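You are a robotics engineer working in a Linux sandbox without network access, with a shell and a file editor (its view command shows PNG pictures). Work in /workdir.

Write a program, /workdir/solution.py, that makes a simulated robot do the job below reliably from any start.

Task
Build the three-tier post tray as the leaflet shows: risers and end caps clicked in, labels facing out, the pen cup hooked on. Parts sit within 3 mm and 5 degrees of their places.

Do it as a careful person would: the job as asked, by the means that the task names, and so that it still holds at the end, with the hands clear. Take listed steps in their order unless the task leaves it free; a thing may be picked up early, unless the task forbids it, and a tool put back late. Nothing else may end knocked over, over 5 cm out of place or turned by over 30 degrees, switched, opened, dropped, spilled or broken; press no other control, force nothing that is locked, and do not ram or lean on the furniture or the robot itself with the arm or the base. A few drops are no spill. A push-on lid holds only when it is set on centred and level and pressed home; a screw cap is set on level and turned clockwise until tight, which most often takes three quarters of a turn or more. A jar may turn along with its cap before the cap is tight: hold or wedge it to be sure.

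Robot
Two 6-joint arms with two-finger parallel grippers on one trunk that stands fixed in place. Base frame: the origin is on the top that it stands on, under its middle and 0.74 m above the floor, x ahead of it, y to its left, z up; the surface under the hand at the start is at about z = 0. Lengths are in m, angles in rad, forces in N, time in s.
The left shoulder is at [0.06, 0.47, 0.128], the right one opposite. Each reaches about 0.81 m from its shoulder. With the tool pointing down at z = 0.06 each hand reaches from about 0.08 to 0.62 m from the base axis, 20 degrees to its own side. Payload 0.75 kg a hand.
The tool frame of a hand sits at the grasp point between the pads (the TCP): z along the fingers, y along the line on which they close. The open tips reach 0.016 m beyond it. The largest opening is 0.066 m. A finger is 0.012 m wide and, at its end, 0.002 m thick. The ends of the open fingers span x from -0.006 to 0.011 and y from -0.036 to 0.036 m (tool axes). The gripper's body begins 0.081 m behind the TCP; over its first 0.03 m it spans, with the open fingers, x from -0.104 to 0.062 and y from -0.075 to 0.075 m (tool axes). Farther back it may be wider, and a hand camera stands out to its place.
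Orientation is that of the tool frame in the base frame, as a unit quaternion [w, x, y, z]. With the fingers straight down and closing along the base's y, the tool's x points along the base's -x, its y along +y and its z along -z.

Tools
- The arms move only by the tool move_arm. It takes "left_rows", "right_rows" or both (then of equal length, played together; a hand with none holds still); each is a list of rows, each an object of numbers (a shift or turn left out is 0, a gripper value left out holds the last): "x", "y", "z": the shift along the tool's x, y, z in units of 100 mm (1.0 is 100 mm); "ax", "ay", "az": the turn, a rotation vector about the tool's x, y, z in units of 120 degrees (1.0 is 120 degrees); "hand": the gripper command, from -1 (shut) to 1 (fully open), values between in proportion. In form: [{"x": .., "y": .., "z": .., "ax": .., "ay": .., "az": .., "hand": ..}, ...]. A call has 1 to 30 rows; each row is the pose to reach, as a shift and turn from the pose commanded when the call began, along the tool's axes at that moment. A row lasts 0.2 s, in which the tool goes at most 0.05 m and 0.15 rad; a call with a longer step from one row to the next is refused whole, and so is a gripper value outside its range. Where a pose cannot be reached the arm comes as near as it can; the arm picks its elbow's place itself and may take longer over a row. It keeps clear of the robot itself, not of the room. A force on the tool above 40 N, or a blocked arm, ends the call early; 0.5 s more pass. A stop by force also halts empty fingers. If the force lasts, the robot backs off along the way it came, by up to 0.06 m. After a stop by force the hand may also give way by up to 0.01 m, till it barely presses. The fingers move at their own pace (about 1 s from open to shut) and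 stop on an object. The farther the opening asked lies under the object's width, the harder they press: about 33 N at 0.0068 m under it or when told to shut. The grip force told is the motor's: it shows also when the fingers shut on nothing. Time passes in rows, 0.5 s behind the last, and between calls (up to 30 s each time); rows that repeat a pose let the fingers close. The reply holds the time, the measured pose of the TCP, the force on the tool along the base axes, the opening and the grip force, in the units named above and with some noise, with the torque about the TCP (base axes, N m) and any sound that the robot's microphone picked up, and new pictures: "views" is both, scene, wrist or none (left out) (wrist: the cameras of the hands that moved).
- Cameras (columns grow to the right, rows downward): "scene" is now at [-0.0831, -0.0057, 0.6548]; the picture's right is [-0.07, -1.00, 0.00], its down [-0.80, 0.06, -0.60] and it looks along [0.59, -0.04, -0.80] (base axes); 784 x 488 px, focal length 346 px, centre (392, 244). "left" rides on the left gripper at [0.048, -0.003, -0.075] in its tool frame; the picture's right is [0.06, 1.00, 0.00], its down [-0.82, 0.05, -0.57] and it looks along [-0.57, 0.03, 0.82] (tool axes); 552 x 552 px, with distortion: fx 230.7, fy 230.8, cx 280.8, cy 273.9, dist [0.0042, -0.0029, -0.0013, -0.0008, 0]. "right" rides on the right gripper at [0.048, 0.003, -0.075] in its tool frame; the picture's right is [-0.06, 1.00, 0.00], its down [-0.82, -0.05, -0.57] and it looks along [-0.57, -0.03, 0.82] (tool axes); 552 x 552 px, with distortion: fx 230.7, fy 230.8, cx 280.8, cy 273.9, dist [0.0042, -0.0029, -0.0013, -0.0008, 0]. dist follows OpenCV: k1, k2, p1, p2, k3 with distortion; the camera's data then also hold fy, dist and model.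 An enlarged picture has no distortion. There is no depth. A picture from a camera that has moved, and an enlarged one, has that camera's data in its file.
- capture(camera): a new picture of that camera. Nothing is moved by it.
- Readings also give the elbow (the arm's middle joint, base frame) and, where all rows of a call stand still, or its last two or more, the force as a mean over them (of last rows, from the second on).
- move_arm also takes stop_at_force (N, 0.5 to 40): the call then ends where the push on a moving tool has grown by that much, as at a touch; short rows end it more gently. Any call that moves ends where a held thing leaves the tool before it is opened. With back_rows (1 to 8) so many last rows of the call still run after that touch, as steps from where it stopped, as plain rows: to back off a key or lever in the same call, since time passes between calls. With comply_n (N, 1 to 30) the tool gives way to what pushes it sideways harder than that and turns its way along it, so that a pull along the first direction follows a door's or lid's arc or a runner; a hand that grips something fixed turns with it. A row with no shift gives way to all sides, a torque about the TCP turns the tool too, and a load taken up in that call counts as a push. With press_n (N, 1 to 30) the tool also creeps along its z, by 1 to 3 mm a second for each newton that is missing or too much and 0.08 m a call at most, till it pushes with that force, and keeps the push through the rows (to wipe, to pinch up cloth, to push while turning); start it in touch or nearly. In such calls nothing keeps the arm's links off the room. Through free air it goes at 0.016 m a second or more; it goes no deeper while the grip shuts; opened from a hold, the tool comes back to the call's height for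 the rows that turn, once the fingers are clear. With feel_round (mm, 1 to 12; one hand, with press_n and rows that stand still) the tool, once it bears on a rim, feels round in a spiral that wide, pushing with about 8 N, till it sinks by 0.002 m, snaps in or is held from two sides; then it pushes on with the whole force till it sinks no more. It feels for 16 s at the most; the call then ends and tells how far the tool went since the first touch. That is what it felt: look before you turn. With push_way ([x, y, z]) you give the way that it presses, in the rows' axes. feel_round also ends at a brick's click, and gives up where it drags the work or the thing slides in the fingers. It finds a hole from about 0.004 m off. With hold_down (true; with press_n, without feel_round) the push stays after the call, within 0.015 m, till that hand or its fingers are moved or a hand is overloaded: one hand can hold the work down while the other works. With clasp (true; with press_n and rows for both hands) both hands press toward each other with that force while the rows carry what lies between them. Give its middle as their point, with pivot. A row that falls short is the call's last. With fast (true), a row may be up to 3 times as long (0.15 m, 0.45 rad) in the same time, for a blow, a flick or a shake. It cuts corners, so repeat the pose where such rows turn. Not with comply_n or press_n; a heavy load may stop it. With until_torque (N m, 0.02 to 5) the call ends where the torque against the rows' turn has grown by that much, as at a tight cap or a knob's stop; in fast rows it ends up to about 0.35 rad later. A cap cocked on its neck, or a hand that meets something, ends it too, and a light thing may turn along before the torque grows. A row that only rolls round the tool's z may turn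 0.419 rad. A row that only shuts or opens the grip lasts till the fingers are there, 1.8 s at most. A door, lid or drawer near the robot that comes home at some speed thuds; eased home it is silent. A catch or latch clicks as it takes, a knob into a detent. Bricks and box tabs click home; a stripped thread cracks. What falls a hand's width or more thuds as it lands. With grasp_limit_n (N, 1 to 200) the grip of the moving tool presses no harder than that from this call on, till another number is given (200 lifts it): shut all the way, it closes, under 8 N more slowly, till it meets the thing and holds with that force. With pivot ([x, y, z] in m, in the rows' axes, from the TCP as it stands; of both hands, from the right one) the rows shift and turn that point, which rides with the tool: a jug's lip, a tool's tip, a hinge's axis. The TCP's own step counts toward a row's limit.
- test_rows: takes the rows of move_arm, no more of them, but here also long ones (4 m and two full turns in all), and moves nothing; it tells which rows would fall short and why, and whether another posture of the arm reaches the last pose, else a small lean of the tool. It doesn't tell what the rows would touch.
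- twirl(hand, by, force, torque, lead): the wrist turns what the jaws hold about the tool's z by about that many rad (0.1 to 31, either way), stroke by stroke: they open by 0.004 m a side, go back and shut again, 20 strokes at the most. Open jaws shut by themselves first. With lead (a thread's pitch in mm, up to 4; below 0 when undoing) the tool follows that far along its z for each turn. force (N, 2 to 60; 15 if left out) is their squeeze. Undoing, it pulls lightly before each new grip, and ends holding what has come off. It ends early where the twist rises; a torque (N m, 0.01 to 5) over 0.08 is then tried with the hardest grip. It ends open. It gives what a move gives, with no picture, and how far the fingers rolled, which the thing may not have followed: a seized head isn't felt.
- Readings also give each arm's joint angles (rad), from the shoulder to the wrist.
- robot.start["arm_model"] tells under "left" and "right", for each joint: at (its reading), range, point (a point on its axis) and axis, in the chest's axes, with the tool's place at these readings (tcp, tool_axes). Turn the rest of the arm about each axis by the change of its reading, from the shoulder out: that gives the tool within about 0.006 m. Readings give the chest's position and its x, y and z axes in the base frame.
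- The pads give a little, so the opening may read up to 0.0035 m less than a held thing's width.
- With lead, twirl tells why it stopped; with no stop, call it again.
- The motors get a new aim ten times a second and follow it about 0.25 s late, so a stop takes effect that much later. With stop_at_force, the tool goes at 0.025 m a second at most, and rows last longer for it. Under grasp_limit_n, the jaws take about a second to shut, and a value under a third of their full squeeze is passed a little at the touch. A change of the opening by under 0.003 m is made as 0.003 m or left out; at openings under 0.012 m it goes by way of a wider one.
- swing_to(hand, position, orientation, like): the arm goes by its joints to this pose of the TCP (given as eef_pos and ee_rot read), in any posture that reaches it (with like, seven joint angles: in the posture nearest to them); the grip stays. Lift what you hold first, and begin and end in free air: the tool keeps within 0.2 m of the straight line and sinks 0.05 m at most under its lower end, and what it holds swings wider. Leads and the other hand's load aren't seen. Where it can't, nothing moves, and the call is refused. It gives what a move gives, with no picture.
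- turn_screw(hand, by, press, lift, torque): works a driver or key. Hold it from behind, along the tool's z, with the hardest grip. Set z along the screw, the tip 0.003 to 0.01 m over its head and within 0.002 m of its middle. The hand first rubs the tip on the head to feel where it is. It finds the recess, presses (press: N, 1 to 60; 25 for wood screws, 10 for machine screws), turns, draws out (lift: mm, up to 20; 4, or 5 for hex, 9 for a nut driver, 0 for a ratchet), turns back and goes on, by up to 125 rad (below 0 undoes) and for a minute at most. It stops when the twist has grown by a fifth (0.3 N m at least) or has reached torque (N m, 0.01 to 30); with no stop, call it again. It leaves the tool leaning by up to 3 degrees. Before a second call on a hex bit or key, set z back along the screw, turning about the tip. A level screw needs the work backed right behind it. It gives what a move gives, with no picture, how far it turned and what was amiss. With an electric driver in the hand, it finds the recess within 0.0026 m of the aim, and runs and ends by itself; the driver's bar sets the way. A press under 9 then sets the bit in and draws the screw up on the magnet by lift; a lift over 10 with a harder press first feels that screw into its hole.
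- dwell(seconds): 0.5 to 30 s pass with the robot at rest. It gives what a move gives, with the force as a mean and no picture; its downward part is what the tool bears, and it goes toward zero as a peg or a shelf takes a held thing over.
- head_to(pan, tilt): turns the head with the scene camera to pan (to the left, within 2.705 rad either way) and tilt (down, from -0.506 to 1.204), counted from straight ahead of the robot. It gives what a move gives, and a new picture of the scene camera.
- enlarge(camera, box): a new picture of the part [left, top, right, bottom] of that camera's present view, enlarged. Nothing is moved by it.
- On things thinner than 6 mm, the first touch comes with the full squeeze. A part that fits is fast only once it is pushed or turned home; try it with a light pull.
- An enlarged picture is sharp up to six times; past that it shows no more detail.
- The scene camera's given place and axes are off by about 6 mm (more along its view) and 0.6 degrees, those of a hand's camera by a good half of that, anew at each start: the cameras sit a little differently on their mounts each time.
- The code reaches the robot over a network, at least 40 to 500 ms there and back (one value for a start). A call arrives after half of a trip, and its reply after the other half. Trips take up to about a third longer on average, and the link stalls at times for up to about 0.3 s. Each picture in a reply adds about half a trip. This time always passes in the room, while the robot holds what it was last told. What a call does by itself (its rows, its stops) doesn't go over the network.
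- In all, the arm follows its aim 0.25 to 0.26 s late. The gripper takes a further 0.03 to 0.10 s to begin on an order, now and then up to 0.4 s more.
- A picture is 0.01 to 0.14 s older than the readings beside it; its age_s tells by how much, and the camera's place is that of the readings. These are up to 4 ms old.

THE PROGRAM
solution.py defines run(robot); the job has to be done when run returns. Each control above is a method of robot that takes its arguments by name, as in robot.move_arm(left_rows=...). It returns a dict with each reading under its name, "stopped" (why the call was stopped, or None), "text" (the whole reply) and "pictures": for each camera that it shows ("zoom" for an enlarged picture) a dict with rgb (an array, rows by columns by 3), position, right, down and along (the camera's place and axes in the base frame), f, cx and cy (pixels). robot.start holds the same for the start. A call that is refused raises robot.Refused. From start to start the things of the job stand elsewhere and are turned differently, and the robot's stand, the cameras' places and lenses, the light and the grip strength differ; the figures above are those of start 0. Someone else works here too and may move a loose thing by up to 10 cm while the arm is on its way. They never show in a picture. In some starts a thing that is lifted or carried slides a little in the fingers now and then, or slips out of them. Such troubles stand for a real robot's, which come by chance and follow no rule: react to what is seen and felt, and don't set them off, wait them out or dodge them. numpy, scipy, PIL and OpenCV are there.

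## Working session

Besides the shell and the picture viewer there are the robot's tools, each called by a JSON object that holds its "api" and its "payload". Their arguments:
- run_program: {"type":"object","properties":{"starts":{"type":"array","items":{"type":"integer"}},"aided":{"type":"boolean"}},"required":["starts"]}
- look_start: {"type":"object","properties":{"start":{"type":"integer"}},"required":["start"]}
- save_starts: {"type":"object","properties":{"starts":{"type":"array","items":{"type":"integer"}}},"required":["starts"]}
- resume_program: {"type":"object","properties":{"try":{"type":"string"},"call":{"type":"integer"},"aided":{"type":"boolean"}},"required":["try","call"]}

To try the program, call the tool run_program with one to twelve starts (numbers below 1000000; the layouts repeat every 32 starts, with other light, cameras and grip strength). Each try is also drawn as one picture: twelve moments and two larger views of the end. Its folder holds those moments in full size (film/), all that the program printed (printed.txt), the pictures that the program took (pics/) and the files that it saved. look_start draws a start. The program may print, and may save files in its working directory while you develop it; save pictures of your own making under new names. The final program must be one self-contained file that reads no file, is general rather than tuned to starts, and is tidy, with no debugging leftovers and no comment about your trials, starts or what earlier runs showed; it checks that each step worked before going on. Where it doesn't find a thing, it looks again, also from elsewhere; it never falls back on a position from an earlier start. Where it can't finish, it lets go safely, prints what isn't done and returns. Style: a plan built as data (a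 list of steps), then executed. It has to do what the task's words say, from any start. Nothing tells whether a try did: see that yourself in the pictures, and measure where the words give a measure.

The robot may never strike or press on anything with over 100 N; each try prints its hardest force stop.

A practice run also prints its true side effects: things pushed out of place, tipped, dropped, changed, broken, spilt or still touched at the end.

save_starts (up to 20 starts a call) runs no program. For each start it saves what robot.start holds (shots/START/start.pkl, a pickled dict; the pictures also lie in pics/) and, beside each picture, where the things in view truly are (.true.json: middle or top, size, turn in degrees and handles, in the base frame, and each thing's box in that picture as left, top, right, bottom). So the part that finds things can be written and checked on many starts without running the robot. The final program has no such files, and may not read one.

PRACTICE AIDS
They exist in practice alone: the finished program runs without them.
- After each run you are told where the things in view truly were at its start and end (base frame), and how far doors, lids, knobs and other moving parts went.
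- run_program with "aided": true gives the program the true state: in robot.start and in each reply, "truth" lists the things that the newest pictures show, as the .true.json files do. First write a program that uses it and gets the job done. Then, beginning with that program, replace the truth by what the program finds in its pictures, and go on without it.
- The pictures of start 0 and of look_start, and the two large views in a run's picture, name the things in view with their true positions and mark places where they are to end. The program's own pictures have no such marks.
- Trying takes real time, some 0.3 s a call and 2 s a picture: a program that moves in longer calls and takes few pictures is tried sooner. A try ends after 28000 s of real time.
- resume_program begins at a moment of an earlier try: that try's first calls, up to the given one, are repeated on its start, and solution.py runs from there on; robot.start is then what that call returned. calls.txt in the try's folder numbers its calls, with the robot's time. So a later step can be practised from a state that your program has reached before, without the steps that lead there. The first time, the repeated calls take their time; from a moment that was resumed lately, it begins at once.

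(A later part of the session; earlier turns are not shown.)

View /tmp/m.png

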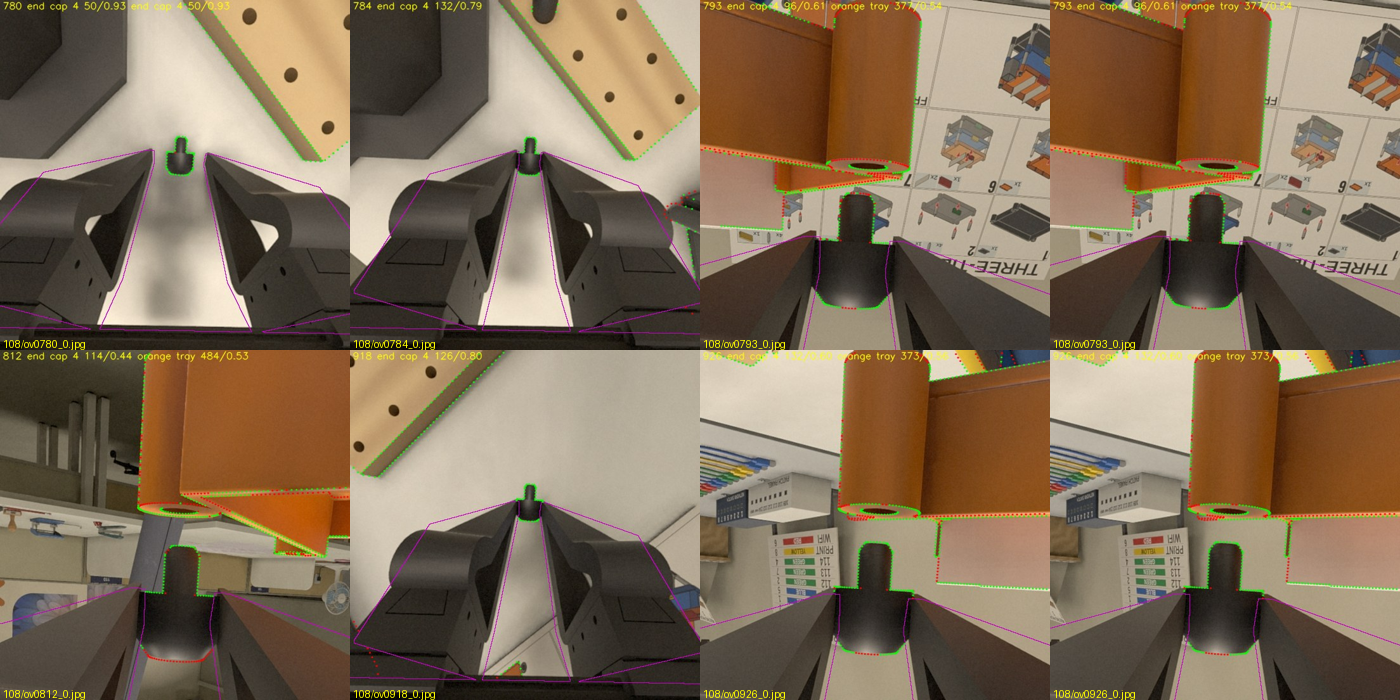

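```bash
cd /workdir; wc -l src/*; cat build.sh; cat src/i_skills.py
```

```text
   105 src/a_geom.py
   153 src/b_shapes.py
   328 src/c_vision.py
   201 src/d_parts.py
   362 src/e_arm.py
   199 src/f_cell.py
   268 src/g_find.py
   216 src/h_grasp.py
   356 src/i_skills.py
   349 src/j_job.py
  2537 total
#!/bin/bash
# usage: build.sh [dev files...]
cd /workdir; cat src/[a-z]_*.py "$@" > solution.py; python3 -c "import ast;ast.parse(open('solution.py').read())"

# ---------------------------------------------------------------- taking, fitting and pressing parts

def peek(cell, point, offsets):
    """Brings a hand's camera to one of the offsets from a point, looking at it; returns the view from there."""
    turns = np.array([rz(yaw * DEG) @ ry(math.pi - slant) for yaw in range(0, 360, 15) for slant in (-0.3, 0, 0.3, 0.6)])
    best = None
    for arm in (arm for arm in cell.arms if not arm.held):
        tools = np.repeat(turns[None], len(offsets), 0)
        tools[..., :3, 3] = point + np.array(offsets)[:, None] - turns[:, :3, :3] @ arm.lens[:3, 3]
        x, y, z = np.einsum("oi,otij->jot", -np.array(offsets), (tools @ arm.lens)[..., :3, :3])
        aside = np.hypot(x, y + 0.3 * z) / np.maximum(z, 1e-3)
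        found = first_free(cell, arm, tools, ease(arm, tools) + np.where(aside < 0.55, 4 * aside ** 2, np.inf), [WIDEST],
                           need=0.03)
        if found and (not best or found[0] < best[0]):
            best = found[0], arm, tools[found[1]]
    if best:
        cell.travel(best[1], best[1].reach(best[2]), WIDEST)
    return best and cell.capture(best[1])


def inspect(cell, part):
    """Looks at a part's broad side with a hand's camera, from up to three places, until it shows well;
    on a label, until it shows which face bears the text."""
    offsets = np.vstack([RING * away + height * UP for away, height in ((0.09, 0.15), (0.16, 0.16), (0.13, 0.25), (0.24, 0.26))])
    hits = [thing.shape.cast(apply(inv(thing.world), part.middle + 0.002 * UP), offsets @ thing.world[:3, :3])[0]
            for thing in cell.world.things if thing is not part]
    facing = np.abs(units(offsets) @ part.world[:3, int(part.kind is LABEL)])
    offsets = offsets[(np.min(hits, axis=0) > 1) & (facing > 0.33)]
    cell.world.loosen(part, doubt(1, 1, 0.5, 0.5))
    for count in (len(offsets), 6, 4):
        view = len(offsets) and peek(cell, part.middle, cell.chance.permutation(offsets)[:count])
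        if view:
            cell.fit([view], [part])
            close = cell.enlarge(view, footprint(part), 3)
            (_, share), = cell.fit([close], [part])
            log("  inspect", share)
            if share > 0.25 and (part.kind is not LABEL or read_label(cell, part, close)):
                break


def settle(arm, goal, keys=((0, 0, 0),), slack=(1.3, 1.3), axes=np.eye(4), tries=6):
    """Corrects the hand until the key points (in its frame) lie within the slack (mm along the axes) of the goal's."""
    for _ in range(tries):
        miss = (apply(arm.hand.world, keys) - apply(goal, keys)) @ axes[:3, :3] / MM
        good = np.linalg.norm(miss[:, :2] / slack, axis=1).max() < 1 and np.abs(miss[:, 2]).max() < 2
        if good and norm(rotvec(inv(goal) @ arm.hand.world)) < 1.2 * DEG:
            break
        arm.move(goal)
        if arm.touching:
            break


def check_table(cell, skip):
    """Stops if the head's camera shows that a loose thing is no longer where it was."""
    view = cell.capture()
    for part in cell.movables:
        if part is not skip and stirred(cell, part, view):
            saved = cell.world.saved()
            due, share = confirm(cell, part, view)
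            cell.world.restore(saved)
            if due > 20 and share < 0.2:
                part.doubted = True
                raise Unclear(f"the {part.name} has been moved")


def take(cell, part, grasp, wary):
    """Grips the part, lifts it and looks how it lies in the hand. A wary hand gives up on a poor sight of it."""
    arm, kind = grasp.arm, part.kind

    def goal(height):
        return shift(z=height) @ part.world @ grasp.start @ grasp.tool

    def look():
        (due, share), (_, base) = cell.look(arm, part, part.bottom)
        log("  look", due, share, base, twist(inv(arm.hand.world) @ goal(0)) * U6)
        if due > 8 and max(share, min(2 * share, base)) < (0.22 if wary else 0.08):
            raise Unclear(f"the {part.name} is not where it was")

    def miss():
        return twist(inv(arm.hand.world) @ goal(0)) * (1, 0, 1, 0, 1, 0)

    part.doubted = True
    cell.travel(arm, arm.reach(goal(HOVER[2])), grasp.opening)
    look()
    if wary:
        check_table(cell, part)
    for height, slack in ((0.018, 2), (0, 1.5)):
        settle(arm, goal(height), slack=(slack, slack), tries=3)
        look()
    if norm(miss()[:3]) > 0.003:
        settle(arm, goal(0), tries=3)
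    offset = miss()
    if norm(offset[:3]) > 0.0045:
        raise Stopped(f"the hand does not get to the {part.name}")
    arm.grip(0)
    log("  grip", arm.opening, arm.squeeze)
    if not max(grasp.width - 0.004, 0.0007) < arm.opening < max(grasp.width + 0.0006, 0.006):
        raise Stopped(f"the fingers missed the {part.name}")
    offset[[1, 3]] = np.sign(apply(inv(grasp.tool), part.shape.middle)[1]) * np.multiply(kind.droop, (MM, DEG))
    unsure = np.array([0.8, 0.3, 0.8, 0.5, 1.2, 0.5]) * (3 if kind in TRAYS else 1) * np.repeat([MM, DEG], 3)
    part.origin = part.world, part.parent
    cell.world.put(part, arm.hand.world @ untwist(offset) @ inv(grasp.tool), arm.hand, unsure + np.abs(offset) / 5,
                   arm.hand.world)
    arm.held, arm.grasp, arm.gripped, arm.taken, arm.releases = part, grasp, arm.opening, arm.hand.world, 0
    arm.move(shift(*HOVER * (1 + kind.mass)) @ arm.hand.world, learn=0)
    (due, share), = observe(cell, arm)
    if wary and due > 15 and share < 0.22:
        raise Misheld(f"the {part.name} does not lie in the hand as it should")


def observe(cell, arm, *others):
    """Checks that the hand still has its part, and looks how it lies there and where the other things are."""
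    part, world = arm.held, cell.world
    if not arm.holding:
        raise Stopped(f"the {part.name} has slipped out")
    views = [cell.capture(arm)]
    if part.kind in (*TRAYS, CUP, DIVIDER):
        views.append(cell.close_up(part, *others))
    if part.kind is CAP:
        views.append(cell.enlarge(arm.view, footprint(part), 3))
    before, best = world.saved(), None
    for slide, swing in ((0.3, 0.4), (5, 8)):
        world.restore(before)
        world.loosen(part, np.array([slide * MM, 0, slide * MM, 0, swing * DEG, 0]), arm.hand.world)
        support = cell.fit(views, [part, *others])
        log("  held", slide, support, twist(part.local @ arm.grasp.tool) * U6)
        if not best or support[0][1] > 1.15 * best[0][0][1] + 0.03:
            best = support, world.saved()
    world.restore(best[1])
    return best[0]


def pinpoint(cell, arm, carrier, seat):
    """Fits the held part and its seat to close views, from the hand and from the head, of where they are to meet."""
    part, world = arm.held, cell.world
    near = (np.array(part.kind.keys)[:, None] + lattice((-18, -18, -8), (18, 18, 45), 99)).reshape(-1, 3) * MM
    views = [cell.enlarge(view, apply(carrier.world @ seat, near), most) for view, most in ((arm.view, 3), (cell.overview, 6))]
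    world.loosen(arm.foot, doubt(1, 1, 0, 0))
    world.loosen(carrier.bottom, doubt(0.5, 0, 0, 0))
    world.loosen(part, np.array([0.5 * MM, 0.2 * MM, 0.5 * MM, 0, DEG, 0]), arm.hand.world)
    cell.fit(views, [part, carrier])
    log("  pinpoint", [[e.support(t) for t in (part, carrier)] for e in world.edges], misfit(part, carrier, seat).ravel())


def let_go(cell, arm, where, carrier):
    part, tool = arm.held, inv(arm.held.local)
    arm.grip(arm.grasp.opening)
    arm.held = part.origin = None
    cell.world.put(part, where, carrier, doubt(1.2, 1.5, 1.2, 0.8))
    arm.move(shift(*HOVER) @ where @ tool)


def misfit(part, carrier, seat):
    """Where the part's key points are from their seats, in mm along the carrier's axes."""
    keys = np.array(part.kind.keys) * MM
    misses = [apply(inv(carrier.world) @ part.world @ turn, keys) - apply(seat, keys) for turn in part.kind.turns]
    return min(misses, key=norm) / MM


class Seeker:
    """Chooses where to aim a part, from where it has failed to go in and how it drifted on its way down."""

    def __init__(self, chance, slack):
        self.slack, self.seats, self.weights = np.array(slack), chance.normal(0, 1, (400, 2)), np.ones(400)
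        self.drift, self.aim = np.zeros(2), np.zeros(2)

    def learn(self, above, landed, entered):
        self.drift += 0.6 * (np.clip(landed - above, -2, 2) - self.drift)
        self.aim = -self.drift
        if not entered:
            self.weights[lengths(self.seats - landed / self.slack) < 1.1] *= 0.15
            self.aim += self.seats[(self.weights @ (lengths(self.seats[:, None] - self.seats) < 1)).argmax()] * self.slack


def insert(cell, arm, carrier, seat, wary):
    """Lowers the held part into its seat on the carrier, pushes it home and lets go."""
    part, grasp = arm.held, arm.grasp
    kind, clicks = part.kind, cell.link.clicks
    tools = carrier.world @ seat @ np.array(kind.turns) @ inv(part.local)
    lift = kind.approach(carrier.world)
    found = first_free(cell, arm, tools, ease(arm, tools, kind, lift), [grasp.opening, grasp.width + 0.004], [part],
                       lift, 1e-5)
    if not found:
        raise Blocked(f"no room for the hand where the {part.name} goes")
    turn, seeker, way_in = kind.turns[found[1][0]], Seeker(cell.chance, kind.slack), np.array(kind.way_in)

    def goal(way):
        """The hand's pose with the part so many mm from its first touch."""
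        return carrier.world @ place(*way + np.append(seeker.aim, kind.entry)) @ seat @ turn @ inv(part.local)

    def line_up(way, wider):
        settle(arm, goal(way), apply(part.local, np.array(kind.keys) * MM), np.multiply(kind.slack, wider),
               carrier.world, 3 if wider > 1 else 7)

    def sink(depth, gap=0.002):
        arm.move(goal(np.append(way_in[-1, :2] * min(7 / depth, 1), -depth)), learn=0, gap=gap)

    def look():
        support = observe(cell, arm, carrier)[1]
        log("  seat", misfit(part, carrier, seat).ravel())
        return support

    def aside():
        return misfit(part, carrier, seat)[:, :2].mean(0)

    def height():
        return misfit(part, carrier, seat)[:, 2].max() - kind.entry

    def entered():
        log("  down", misfit(part, carrier, seat).ravel(), arm.force)
        return cell.link.clicks > clicks or height() < -4.5

    def tip():
        return arm.hand.world[:3, 3] if kind in TRAYS else apply(carrier.world @ seat, np.mean(kind.keys, axis=0) * MM)

    def feel():
        """Lowers the part gently from where it is lined up, and on if it enters; tells where it came down."""
        for way in way_in[1:]:
            arm.move(goal(way), learn=0, gap=0.002)
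            if height() > way[2] + 5:
                return aside() - way[:2]
        sink(3)
        landed = aside() * (way_in[-1, :2] == 0)
        if not entered() and arm.force[2] < 7:
            sink(7)
        if not entered():
            arm.push((1, 2, 3), tip())
        if entered():
            sink(kind.entry + 2, 0.004)
        return landed

    def lower(exact):
        line_up(way_in[0] + 4 * UP, 2)
        look()
        if part.shape.radius < 0.06:
            pinpoint(cell, arm, carrier, seat)
        line_up(way_in[0], 1)
        log("  lined", seeker.aim, misfit(part, carrier, seat).ravel())
        above, landed = aside() - way_in[0, :2], feel()
        look()
        if not entered():
            seeker.learn(above, landed, False)
        elif exact and np.abs(aside() * kind.slides).max() > 1.5:
            seeker.learn(above, aside(), True)
        else:
            return True

    cell.travel(arm, arm.reach(goal(kind.stand_off)))
    due, share = look()
    if wary and due > 25 and share < 0.12:
        carrier.bottom.doubted = True
        raise Unclear(f"the {carrier.name} is not where it was")
    try:
        if not any(lower(attempt < 3) for attempt in range(4)):
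            arm.move(goal(kind.stand_off * UP))
            arm.move(goal(kind.stand_off))
            raise Stopped(f"the {part.name} does not go in")
        if kind.push and cell.link.clicks <= clicks and carrier.kind in TRAYS:
            arm.push(kind.push * np.array([0.3, 0.6, 0.8, 1]), tip())
            log("  pushed", misfit(part, carrier, seat).ravel(), arm.force)
            arm.push([0.8], tip())
    except Stopped:
        if cell.link.clicks <= clicks:
            raise
    let_go(cell, arm, carrier.world @ seat @ turn, carrier)
    part.doubted, part.fittings = False, part.fittings + 1
    cell.look(arm, part)
    log("  after", cell.world.support(part), misfit(part, carrier, seat).ravel())


def press(cell, part, force):
    """Presses a riser down by its shoulder, or a cap by its top, with the fingertips until it clicks."""
    opening, upright = 0.0085 * (part.kind is RISER), np.sign(part.world[2, 2])
    point = np.array([0, 0, upright * RISER_LENGTH / 2 * MM if opening else part.shape.most[2]])
    holds = np.array([shift(*point) @ (np.eye(4) if upright > 0 else OVER) @ turn @ ry(math.pi - slant) @
                      shift(-0.0012 - 0.004 * min(slant / 0.15, 1), 0, -0.0167) for slant in np.arange(9) * 0.1 for turn in SPINS])
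    tools, best, clicks = shift(z=0.004) @ part.world @ holds, None, cell.link.clicks
    for arm in cell.arms:
        found = first_free(cell, arm, tools, ease(arm, tools, lift=0.02 * UP), [opening], [part], 0.02 * UP)
        if found and (not best or found[0] < best[0]):
            best = found[0], arm, holds[found[1]]
    if not best:
        raise Stopped(f"no hand gets at the {part.name}")
    _, arm, hold = best
    wider = opening + 0.008 * (opening > 0)
    cell.travel(arm, arm.reach(shift(z=0.02) @ part.world @ hold), wider)
    cell.look(arm, part)
    settle(arm, shift(z=0.014 if opening else 0.005) @ part.world @ hold, [(0, 0, 0.0167)], (1, 1))
    arm.move(shift(z=0.003 if opening else 0) @ part.world @ hold, learn=0, gap=0.004)
    if opening:
        arm.grip(opening)
    joints = arm.reach(part.world @ hold)
    for push in np.arange(6, force + 1, 6):
        arm.push([push], apply(part.world, point), joints)
        log("  press", push, twist(inv(part.world @ hold) @ arm.hand.world) * U6, arm.force, arm.opening)
        strayed = apply(arm.hand.world @ inv(hold), point) - apply(part.world, point)
        part.doubted = cell.link.clicks <= clicks and norm(strayed / (4, 4, 7)) > MM
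        if cell.link.clicks > clicks or part.doubted:
            break
    arm.relax(wider)
    arm.move(shift(z=0.025) @ part.world @ hold, wider)


def set_down(cell, arm, where):
    """Lays the held part on the table. A tray that droops far is left to the table to straighten."""
    part = arm.held

    def hold():
        droop = norm(rotvec(part.local @ arm.grasp.tool)) * (part.kind in TRAYS)
        return inv(blend(inv(arm.grasp.tool), part.local, 10 * DEG / max(droop, 10 * DEG)))

    def goal(height):
        sunk = min(footprint(part, where @ hold() @ part.local)[:, 2].min(), 0)
        return shift(z=height - sunk * (height > 0)) @ where @ hold()

    tools = where @ np.array(part.kind.turns) @ hold()
    found = first_free(cell, arm, tools, ease(arm, tools, part.kind), [arm.grasp.opening], [part], need=-0.003)
    if not found:
        raise Blocked(f"no room for the hand where the {part.name} is to lie")
    where = where @ part.kind.turns[found[1][0]]
    cell.travel(arm, arm.reach(goal(0.025)))
    observe(cell, arm)
    settle(arm, goal(0.01), slack=(3, 3), tries=2)
    arm.move(goal(-0.0015), learn=0, gap=0.004)
    part.local = inv(hold())
    if footprint(part)[:, 2].min() > 0.001:
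        arm.move(goal(-0.0015), gap=0.004)
    where = shift(*(part.middle - apply(where, part.shape.middle))[:2]) @ where
    let_go(cell, arm, where, None)
    cell.world.loosen(part, doubt(2, 0, 0, 2))
    cell.look(arm, part)
    log("  laid", cell.world.support(part), twist(part.world) * U6)


def put_back(cell, arm):
    """Takes the hand back to where it gripped its part, and lets go there."""
    part = arm.held
    if norm((arm.hand.world - arm.taken)[:2, 3]) > 0.015:
        cell.travel(arm, arm.reach(shift(*HOVER * (1 + arm.load)) @ arm.taken))
    if arm.hand.world[2, 3] > arm.taken[2, 3] + 0.018:
        settle(arm, shift(z=0.018) @ arm.taken, tries=3)
    arm.move(arm.taken, learn=0, gap=0.004)
    part.local = inv(arm.hand.world) @ part.origin[0]
    let_go(cell, arm, *part.origin)


def let_down(cell, arm):
    """Lowers the held part onto whatever is under it, and lets go."""
    part = arm.held
    with suppress(Stopped):
        for _ in range(80):
            if arm.touching or footprint(part)[:, 2].min() < 0:
                break
            arm.move(shift(z=-0.006) @ arm.hand.world, learn=0)
    let_go(cell, arm, part.world, None)
```

```bash
cd /workdir; cat src/j_job.py
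```

```text
# ---------------------------------------------------------------- the plan

@dataclass
class Step:
    """Fit a part whose name begins so into a seat on the carrier; with no carrier, set it out on the table."""

    what: str
    carrier: str = None
    seat: np.ndarray = None
    part: Part = None
    done: bool = False


def leaflet_steps():
    label, tier = place(0, -78.5, 8), place(z=TRAY_HEIGHT + RISER_LENGTH)

    def risers(tray):
        return [Step("riser", tray, place(x, y, TRAY_HEIGHT + RISER_LENGTH / 2)) for x, y in BOSSES]

    return [
        Step("black tray"),
        *risers("black tray"), Step("green label", "black tray", label),
        Step("blue tray", "black tray", tier),
        *risers("blue tray"), Step("yellow label", "blue tray", label),
        Step("orange tray", "blue tray", tier),
        Step("red label", "orange tray", label), *(Step("divider", "orange tray", place(x, 0, 3)) for x in GUIDES),
        Step("pen cup", "orange tray", place(135.8, 0, TRAY_HEIGHT - 67.4)),
        *(Step("end cap", "orange tray", place(x, y, TRAY_HEIGHT)) for x, y in BOSSES),
    ]


# ---------------------------------------------------------------- carrying the plan out

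BETWEEN_THE_ARMS = place(265, 40, FOOT_HEIGHT, -25)
ATTEMPTS = 14


class Job:
    def __init__(self, robot):
        self.cell = Cell(robot)
        self.world, self.parts = self.cell.world, self.cell.parts
        self.site = self.reserved = self.reviewed = None
        self.shaken, self.troubles = False, []

    @property
    def trouble(self):
        return self.troubles[-1] if self.troubles else None

    @property
    def all_clicked(self):
        """Whether as many pegs have snapped in as there are risers and caps on the trays."""
        trays = [part for part in self.parts.values() if part.kind in TRAYS]
        return self.cell.link.clicks >= sum(part.kind in PEGS and part.parent in trays for part in self.world.things)

    def prepare(self):
        """Parks the arms, finds all things, ties the cameras to the arms and chooses where to build."""
        cell = self.cell
        cell.link.call("head_to", pan=0.0, tilt=0.95)
        self.review()
        for arm in cell.arms:
            cell.calibrate(arm)
        missing = [part.name for part in self.parts.values() if not part.known and part.shape.radius > 0.05]
        if missing:
            raise Stopped("not found: " + ", ".join(missing))
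        for name in ("rack", "stand"):
            view = peek(cell, self.parts[name].middle, RING[::3] * 0.08 + 0.25 * UP)
            if view:
                cell.fit([view], [self.parts[name]])
        self.choose_site()
        return True

    def loose(self):
        return [part for part in self.cell.movables if part.kind not in TRAYS]

    def choose_site(self):
        tray, loose = self.parts["black tray"], self.loose()
        fixed, small = floor_without(self.cell, [tray, *loose]), [Floor([footprint(part)]) for part in loose]
        moves = lattice((-60, -90, -35), (60, 90, 35), 5)
        sites = np.array([shift(x * MM, y * MM) @ BETWEEN_THE_ARMS @ rz(turn * DEG) for x, y, turn in moves])
        points = tray.shape.dots[tray.shape.dots[:, 2] < 0.001]
        points = np.vstack([cv2.convexHull(tray.shape.hull[:, :2].astype(np.float32))[:, 0], points[::4, :2],
                            points[np.abs(points[:, 1]) > 0.079, :2]])
        points = points @ sites[:, :2, :2].transpose(0, 2, 1) + sites[:, None, :2, 3]
        prices = ((moves / (30, 45, 20)) ** 2).sum(1) + (0.015 / np.maximum(fixed.room(points) - 0.008, 1e-4)) ** 2
        prices += sum(1.0 * (floor.room(points) < 0.03) for floor in small)
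        self.site = sites[prices.argmin()]
        self.reserved = [footprint(tray, self.site)]
        log("site", moves[prices.argmin()], prices.min(), fixed.room(points[prices.argmin()]))

    def review(self):
        """With both arms parked, looks over the table, checks what has changed or is in doubt and finds what is lost."""
        cell, parts = self.cell, [part for part in self.parts.values() if not part.bottom.parent]
        if self.reviewed == cell.link.moves and not any(part.lost or part.doubted for part in parts):
            return
        cell.park()
        view = cell.capture()
        for part in parts:
            if part.lost or part.known and (part.doubted or not (part.parent and part.fitted) and stirred(cell, part, view)):
                self.find(part)
        cell.fit([view], [])
        sketch, self.reviewed = Sketch(cell, view, 2), cell.link.moves
        for part in parts:
            part.backdrop = sketch if part.known else part.backdrop

    def find(self, part):
        """Looks for a thing from the head; then, if it is missing or in doubt, with the hands' cameras."""
        cell = self.cell
        if part.origin:
            self.world.put(part, *part.origin, doubt(1.5, 1, 2, 2))
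        there = locate(cell, part, cell.overview)
        if not there and (there is False or part.doubted) and cell.board.known and part.searches < 3:
            part.searches += 1
            spots = [np.array([x, y, 0]) for x in (0.47, 0.2) for y in (0, -0.28, 0.28)]
            for spot in [part.middle] * part.known + sorted(spots, key=lambda spot: norm(spot - part.middle)):
                offsets = np.vstack([RING * 0.1 + height * UP for height in (0.26, 0.36)])
                view = peek(cell, spot, cell.chance.permutation(offsets)[:12 // part.searches])
                if view:
                    cell.fit([view], [])
                    verdict = locate(cell, part, view)
                    there = there if verdict is None else verdict
                    if there is not False:
                        break
            cell.park()
        part.lost, part.doubted, part.origin = there is False, False, None
        log("found", part.name, there, twist(part.world) * U6)

    def lay(self, part, grasp, wary):
        log("== lay", part.name, grasp.arm.side, twist(grasp.tool) * U6, grasp.cost, twist(grasp.end) * U6)
        part.moves += 1
        take(self.cell, part, grasp, wary)
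        set_down(self.cell, grasp.arm, grasp.end)

    def goal(self, part):
        """Where a part will end, or one like it."""
        where, steps = np.eye(4), leaflet_steps()
        step = next(step for step in steps[::-1] if part.name.startswith(step.what))
        while step.carrier:
            where = step.seat @ where
            step = next(each for each in steps if each.what == step.carrier)
        return (self.parts["black tray"].world if self.parts["black tray"].fitted else self.site) @ where

    def shift_aside(self, part, wary, goal, fitting=True):
        """Lays a part down where it is better to take, or else first moves a neighbour that is in the hand's way."""
        grasp = way_round(self.cell, part, goal, self.reserved, fitting)
        if grasp:
            return self.lay(part, grasp, wary)
        near = [other for other in self.loose() if 0 < norm(other.middle - part.middle) < part.shape.radius + 0.12]
        for other in near:
            other.lost = True
        helps = near and way_round(self.cell, part, goal, self.reserved, fitting)
        for other in near:
            other.lost = False
        for other in sorted(near if helps else [], key=lambda other: norm(other.middle - part.middle)):
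            reserved = self.reserved + [part.middle + RING * (part.shape.radius + 0.06)]
            grasp = way_round(self.cell, other, self.goal(other), reserved, True)
            if grasp:
                return self.lay(other, grasp, wary)
        part.doubted = True
        raise Blocked(f"no hand gets at the {part.name}")

    def detour(self, part, grasp):
        """A grasp to lay the part down first, if that is much easier than the given one; or else None."""
        detour = grasp.cost > 5 and way_round(self.cell, part, grasp.end, self.reserved, grasp.fitting)
        return detour if detour and detour.cost + 1 + part.moves < grasp.cost else None

    def hemmed_in(self, part):
        """Whether the finished stack would keep the hands from a loose part."""
        if part.moves or Floor(self.reserved).room(footprint(part)) > 0.1:
            return False
        self.cell.fixtures.append(Frame("stack", self.site, None, stack_shape()))
        grasp = choose_grasp(self.cell, part, [part.world])
        self.cell.fixtures.pop()
        return not grasp or grasp.cost > 7

    def set_out(self, step, wary):
        """Clears the site and sets the bottom tray on it."""
        tray = step.part = self.parts[step.what]
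        if not tray.known:
            raise Stopped(f"the {tray.name} is not in sight")
        near = [part for part in self.loose() if Floor(self.reserved).room(footprint(part)) < 0.025]
        for part in near or filter(self.hemmed_in, self.loose()):
            grasp = part.moves < 4 and way_round(self.cell, part, self.goal(part), self.reserved, True)
            if grasp:
                return self.lay(part, grasp, wary)
        off = twist(inv(self.site) @ tray.world)
        if norm(off[:2]) < 0.012 and abs(off[5]) < 7 * DEG:
            tray.fitted = True
            return True
        if near:
            return self.shift_aside(near[0], wary, self.goal(near[0]))
        if floor_without(self.cell, [tray]).room(apply(self.site, tray.shape.dots)) < 0.008:
            return self.choose_site()
        grasp = choose_grasp(self.cell, tray, [self.site])
        if not grasp:
            return self.shift_aside(tray, wary, self.site, False)
        return self.lay(tray, self.detour(tray, grasp) or grasp, wary)

    def seated(self, step):
        """Looks at the step's part and tells whether it sits in its seat; at first, with a margin where it can slide."""
        part, carrier = step.part, self.parts[step.carrier]
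        clicked = part.kind in PEGS and self.all_clicked
        limit = 2.7 - 0.7 * np.array(part.kind.slides) * (part.fittings < 3 and not part.fitted)

        def sits():
            miss = misfit(part, carrier, step.seat)
            log("  seated", due, share, miss.ravel())
            return clicked or (np.abs(miss[:, :2]) < limit).all() and miss[:, 2].max() < 2.7

        (due, share), _ = self.cell.watch(part, carrier)
        if due > 10 and share < 0.12 and not clicked:
            part.doubted = True
            self.find(part)
        if part.known and (part.kind is LABEL and not part.fitted or not sits()):
            inspect(self.cell, part)
        return part.known and sits()

    def finish(self, step):
        """Presses home a part that has been let go in its seat and has yet to click, and checks that it sits."""
        part, carrier = step.part, self.parts[step.carrier]
        if part.kind in PEGS and not self.all_clicked and part.presses < 3:
            part.presses += 1
            return press(self.cell, part, 24 + 6 * min(part.presses, 2))
        part.fitted = self.seated(step)
        if part.kind in PEGS and part.fitted:
            goals = carrier.world @ step.seat @ np.array(part.kind.turns)
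            self.world.put(part, min(goals, key=lambda goal: norm(twist(inv(goal) @ part.world))), carrier,
                           doubt(0.3, 0.3, 0.4, 0))
        elif part.known:
            self.world.put(part, part.world, carrier if part.fitted else None, doubt(1, 1, 0.5, 0.5))
        return part.fitted

    def fit(self, step, wary):
        """Does the next thing toward getting a part into the step's seat; tells whether it is there."""
        cell, carrier = self.cell, self.parts[step.carrier]
        if not carrier.known:
            raise Stopped(f"the {carrier.name} is not in sight")
        if step.part and step.part.known and step.part.parent is carrier:
            return self.finish(step)
        goal = carrier.world @ step.seat
        parts = [part for part in self.world.things if part.name.startswith(step.what) and not part.fitted]
        if not parts:
            raise Stopped(f"no {step.what} is in sight")
        parts.sort(key=lambda part: norm(part.middle - goal[:3, 3]))
        parts = [part for part in parts if part.parent is None] + [part for part in parts if part.parent][:3]
        if not parts[0].read:
            inspect(cell, parts[0])
            if not parts[0].read:
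                self.shift_aside(parts[0], wary, goal)
            return False
        grasps = [(choose_grasp(cell, part, [goal], fitting=True), part) for part in parts]
        grasp, step.part = min(grasps, key=lambda pair: pair[0].cost - 3 * (pair[1].parent is None) if pair[0] else np.inf)
        if not grasp:
            return self.shift_aside(step.part, wary, goal)
        detour = self.detour(step.part, grasp)
        if detour:
            return self.lay(step.part, detour, wary)
        log("== fit", step.part.name, grasp.arm.side, twist(grasp.tool) * U6, grasp.opening, grasp.cost)
        take(cell, step.part, grasp, wary)
        insert(cell, grasp.arm, carrier, step.seat, wary)

    def recover(self):
        """After a mishap: notes where it was, frees the hands of what they no longer hold and draws them up."""
        for arm in self.cell.arms:
            if arm.held and not arm.holding:
                log("dropped", arm.held.name, arm.opening)
                self.world.put(arm.held, arm.held.world, None, np.zeros(6))
                arm.held.lost, arm.held = True, None
            if not arm.parked:
                arm.shunned.append(arm.joints)
                arm.trim, arm.anchored = np.clip(arm.trim, -0.015, 0.015), False
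                if not arm.held:
                    arm.grip(min(arm.opening + 0.01, WIDEST))
                with suppress(Stopped):
                    arm.move(shift(z=0.025) @ arm.hand.world, learn=0)

    def put_away(self, arm):
        """Frees a hand of its part: into the holder that it came from, on the table, or as a last resort anywhere."""
        cell, part = self.cell, arm.held
        where, holder = part.origin
        arm.releases = max(arm.releases + 1, 4 * isinstance(self.trouble, Misheld))
        if holder and arm.releases < 2:
            return insert(cell, arm, holder, inv(holder.world) @ where, False)
        if arm.releases < 4:
            poses, prices = free_poses(cell, part, self.reserved)
            if not arm.grasp.fitting:
                poses, prices = np.vstack([poses, [arm.grasp.end]]), np.append(prices, -2)
            tools = poses[:, None] @ np.array(part.kind.turns) @ inv(part.local)
            found = first_free(cell, arm, tools, ease(arm, tools, part.kind) + prices[:, None], [arm.grasp.opening],
                               [part], need=-0.003)
            if found:
                return set_down(cell, arm, poses[found[1][0]])
        return put_back(cell, arm) if arm.releases < 6 else let_down(cell, arm)

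    def advance(self, step):
        """One move toward a step; tells whether the step is done."""
        arm, wary = self.cell.holder, sum(isinstance(trouble, Unclear) for trouble in self.troubles) < 3
        if not arm:
            self.review()
            return self.fit(step, wary) if step.carrier else self.set_out(step, wary)
        hopeless = arm.releases or len(self.troubles) % 4 == 0 or isinstance(self.trouble, Blocked)
        if arm.held is not step.part or not arm.grasp.fitting or hopeless:
            return self.put_away(arm)
        if self.parts[step.carrier].bottom.doubted:
            self.review()
        return insert(self.cell, arm, self.parts[step.carrier], step.seat, wary)

    def clear_hands(self):
        if self.cell.holder:
            return self.put_away(self.cell.holder)
        self.cell.park()
        return True

    def persist(self, action, *arguments):
        """Repeats an action until it reports success, recovering from mishaps; tells whether it did."""
        link, self.troubles, moments = self.cell.link, [], []
        for arm in self.cell.arms:
            arm.shunned = []
        for _ in range(3 * ATTEMPTS):
            try:
                if self.shaken:
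                    self.shaken = False
                    self.recover()
                if action(*arguments):
                    return True
            except (Stopped, link.robot.Refused, ValueError, cv2.error) as trouble:
                print("Trouble:", trouble)
                self.shaken = True
                self.troubles.append(trouble)
                moments.append(link.moves)
                if len(moments) == ATTEMPTS or moments.count(link.moves) == 3:
                    break
        return False


def run(robot):
    steps, job = leaflet_steps(), Job(robot)
    last_look = [step for step in steps if step.what.endswith(("label", "divider", "cup"))]
    if job.persist(job.prepare):
        for step in steps + last_look:
            step.done = job.persist(job.advance, step)
            log("#### step", step.what, step.done)
            if not step.done and step.what.endswith(("tray", "riser")):
                break
    job.persist(job.clear_hands)
    undone = [step.what + (f" on the {step.carrier}" if step.carrier else "") for step in steps if not step.done]
    if not job.all_clicked:
        undone.append("a riser or an end cap has not clicked in")
    print("Not done: " + "; ".join(undone) if undone else "The post tray is built.")
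```

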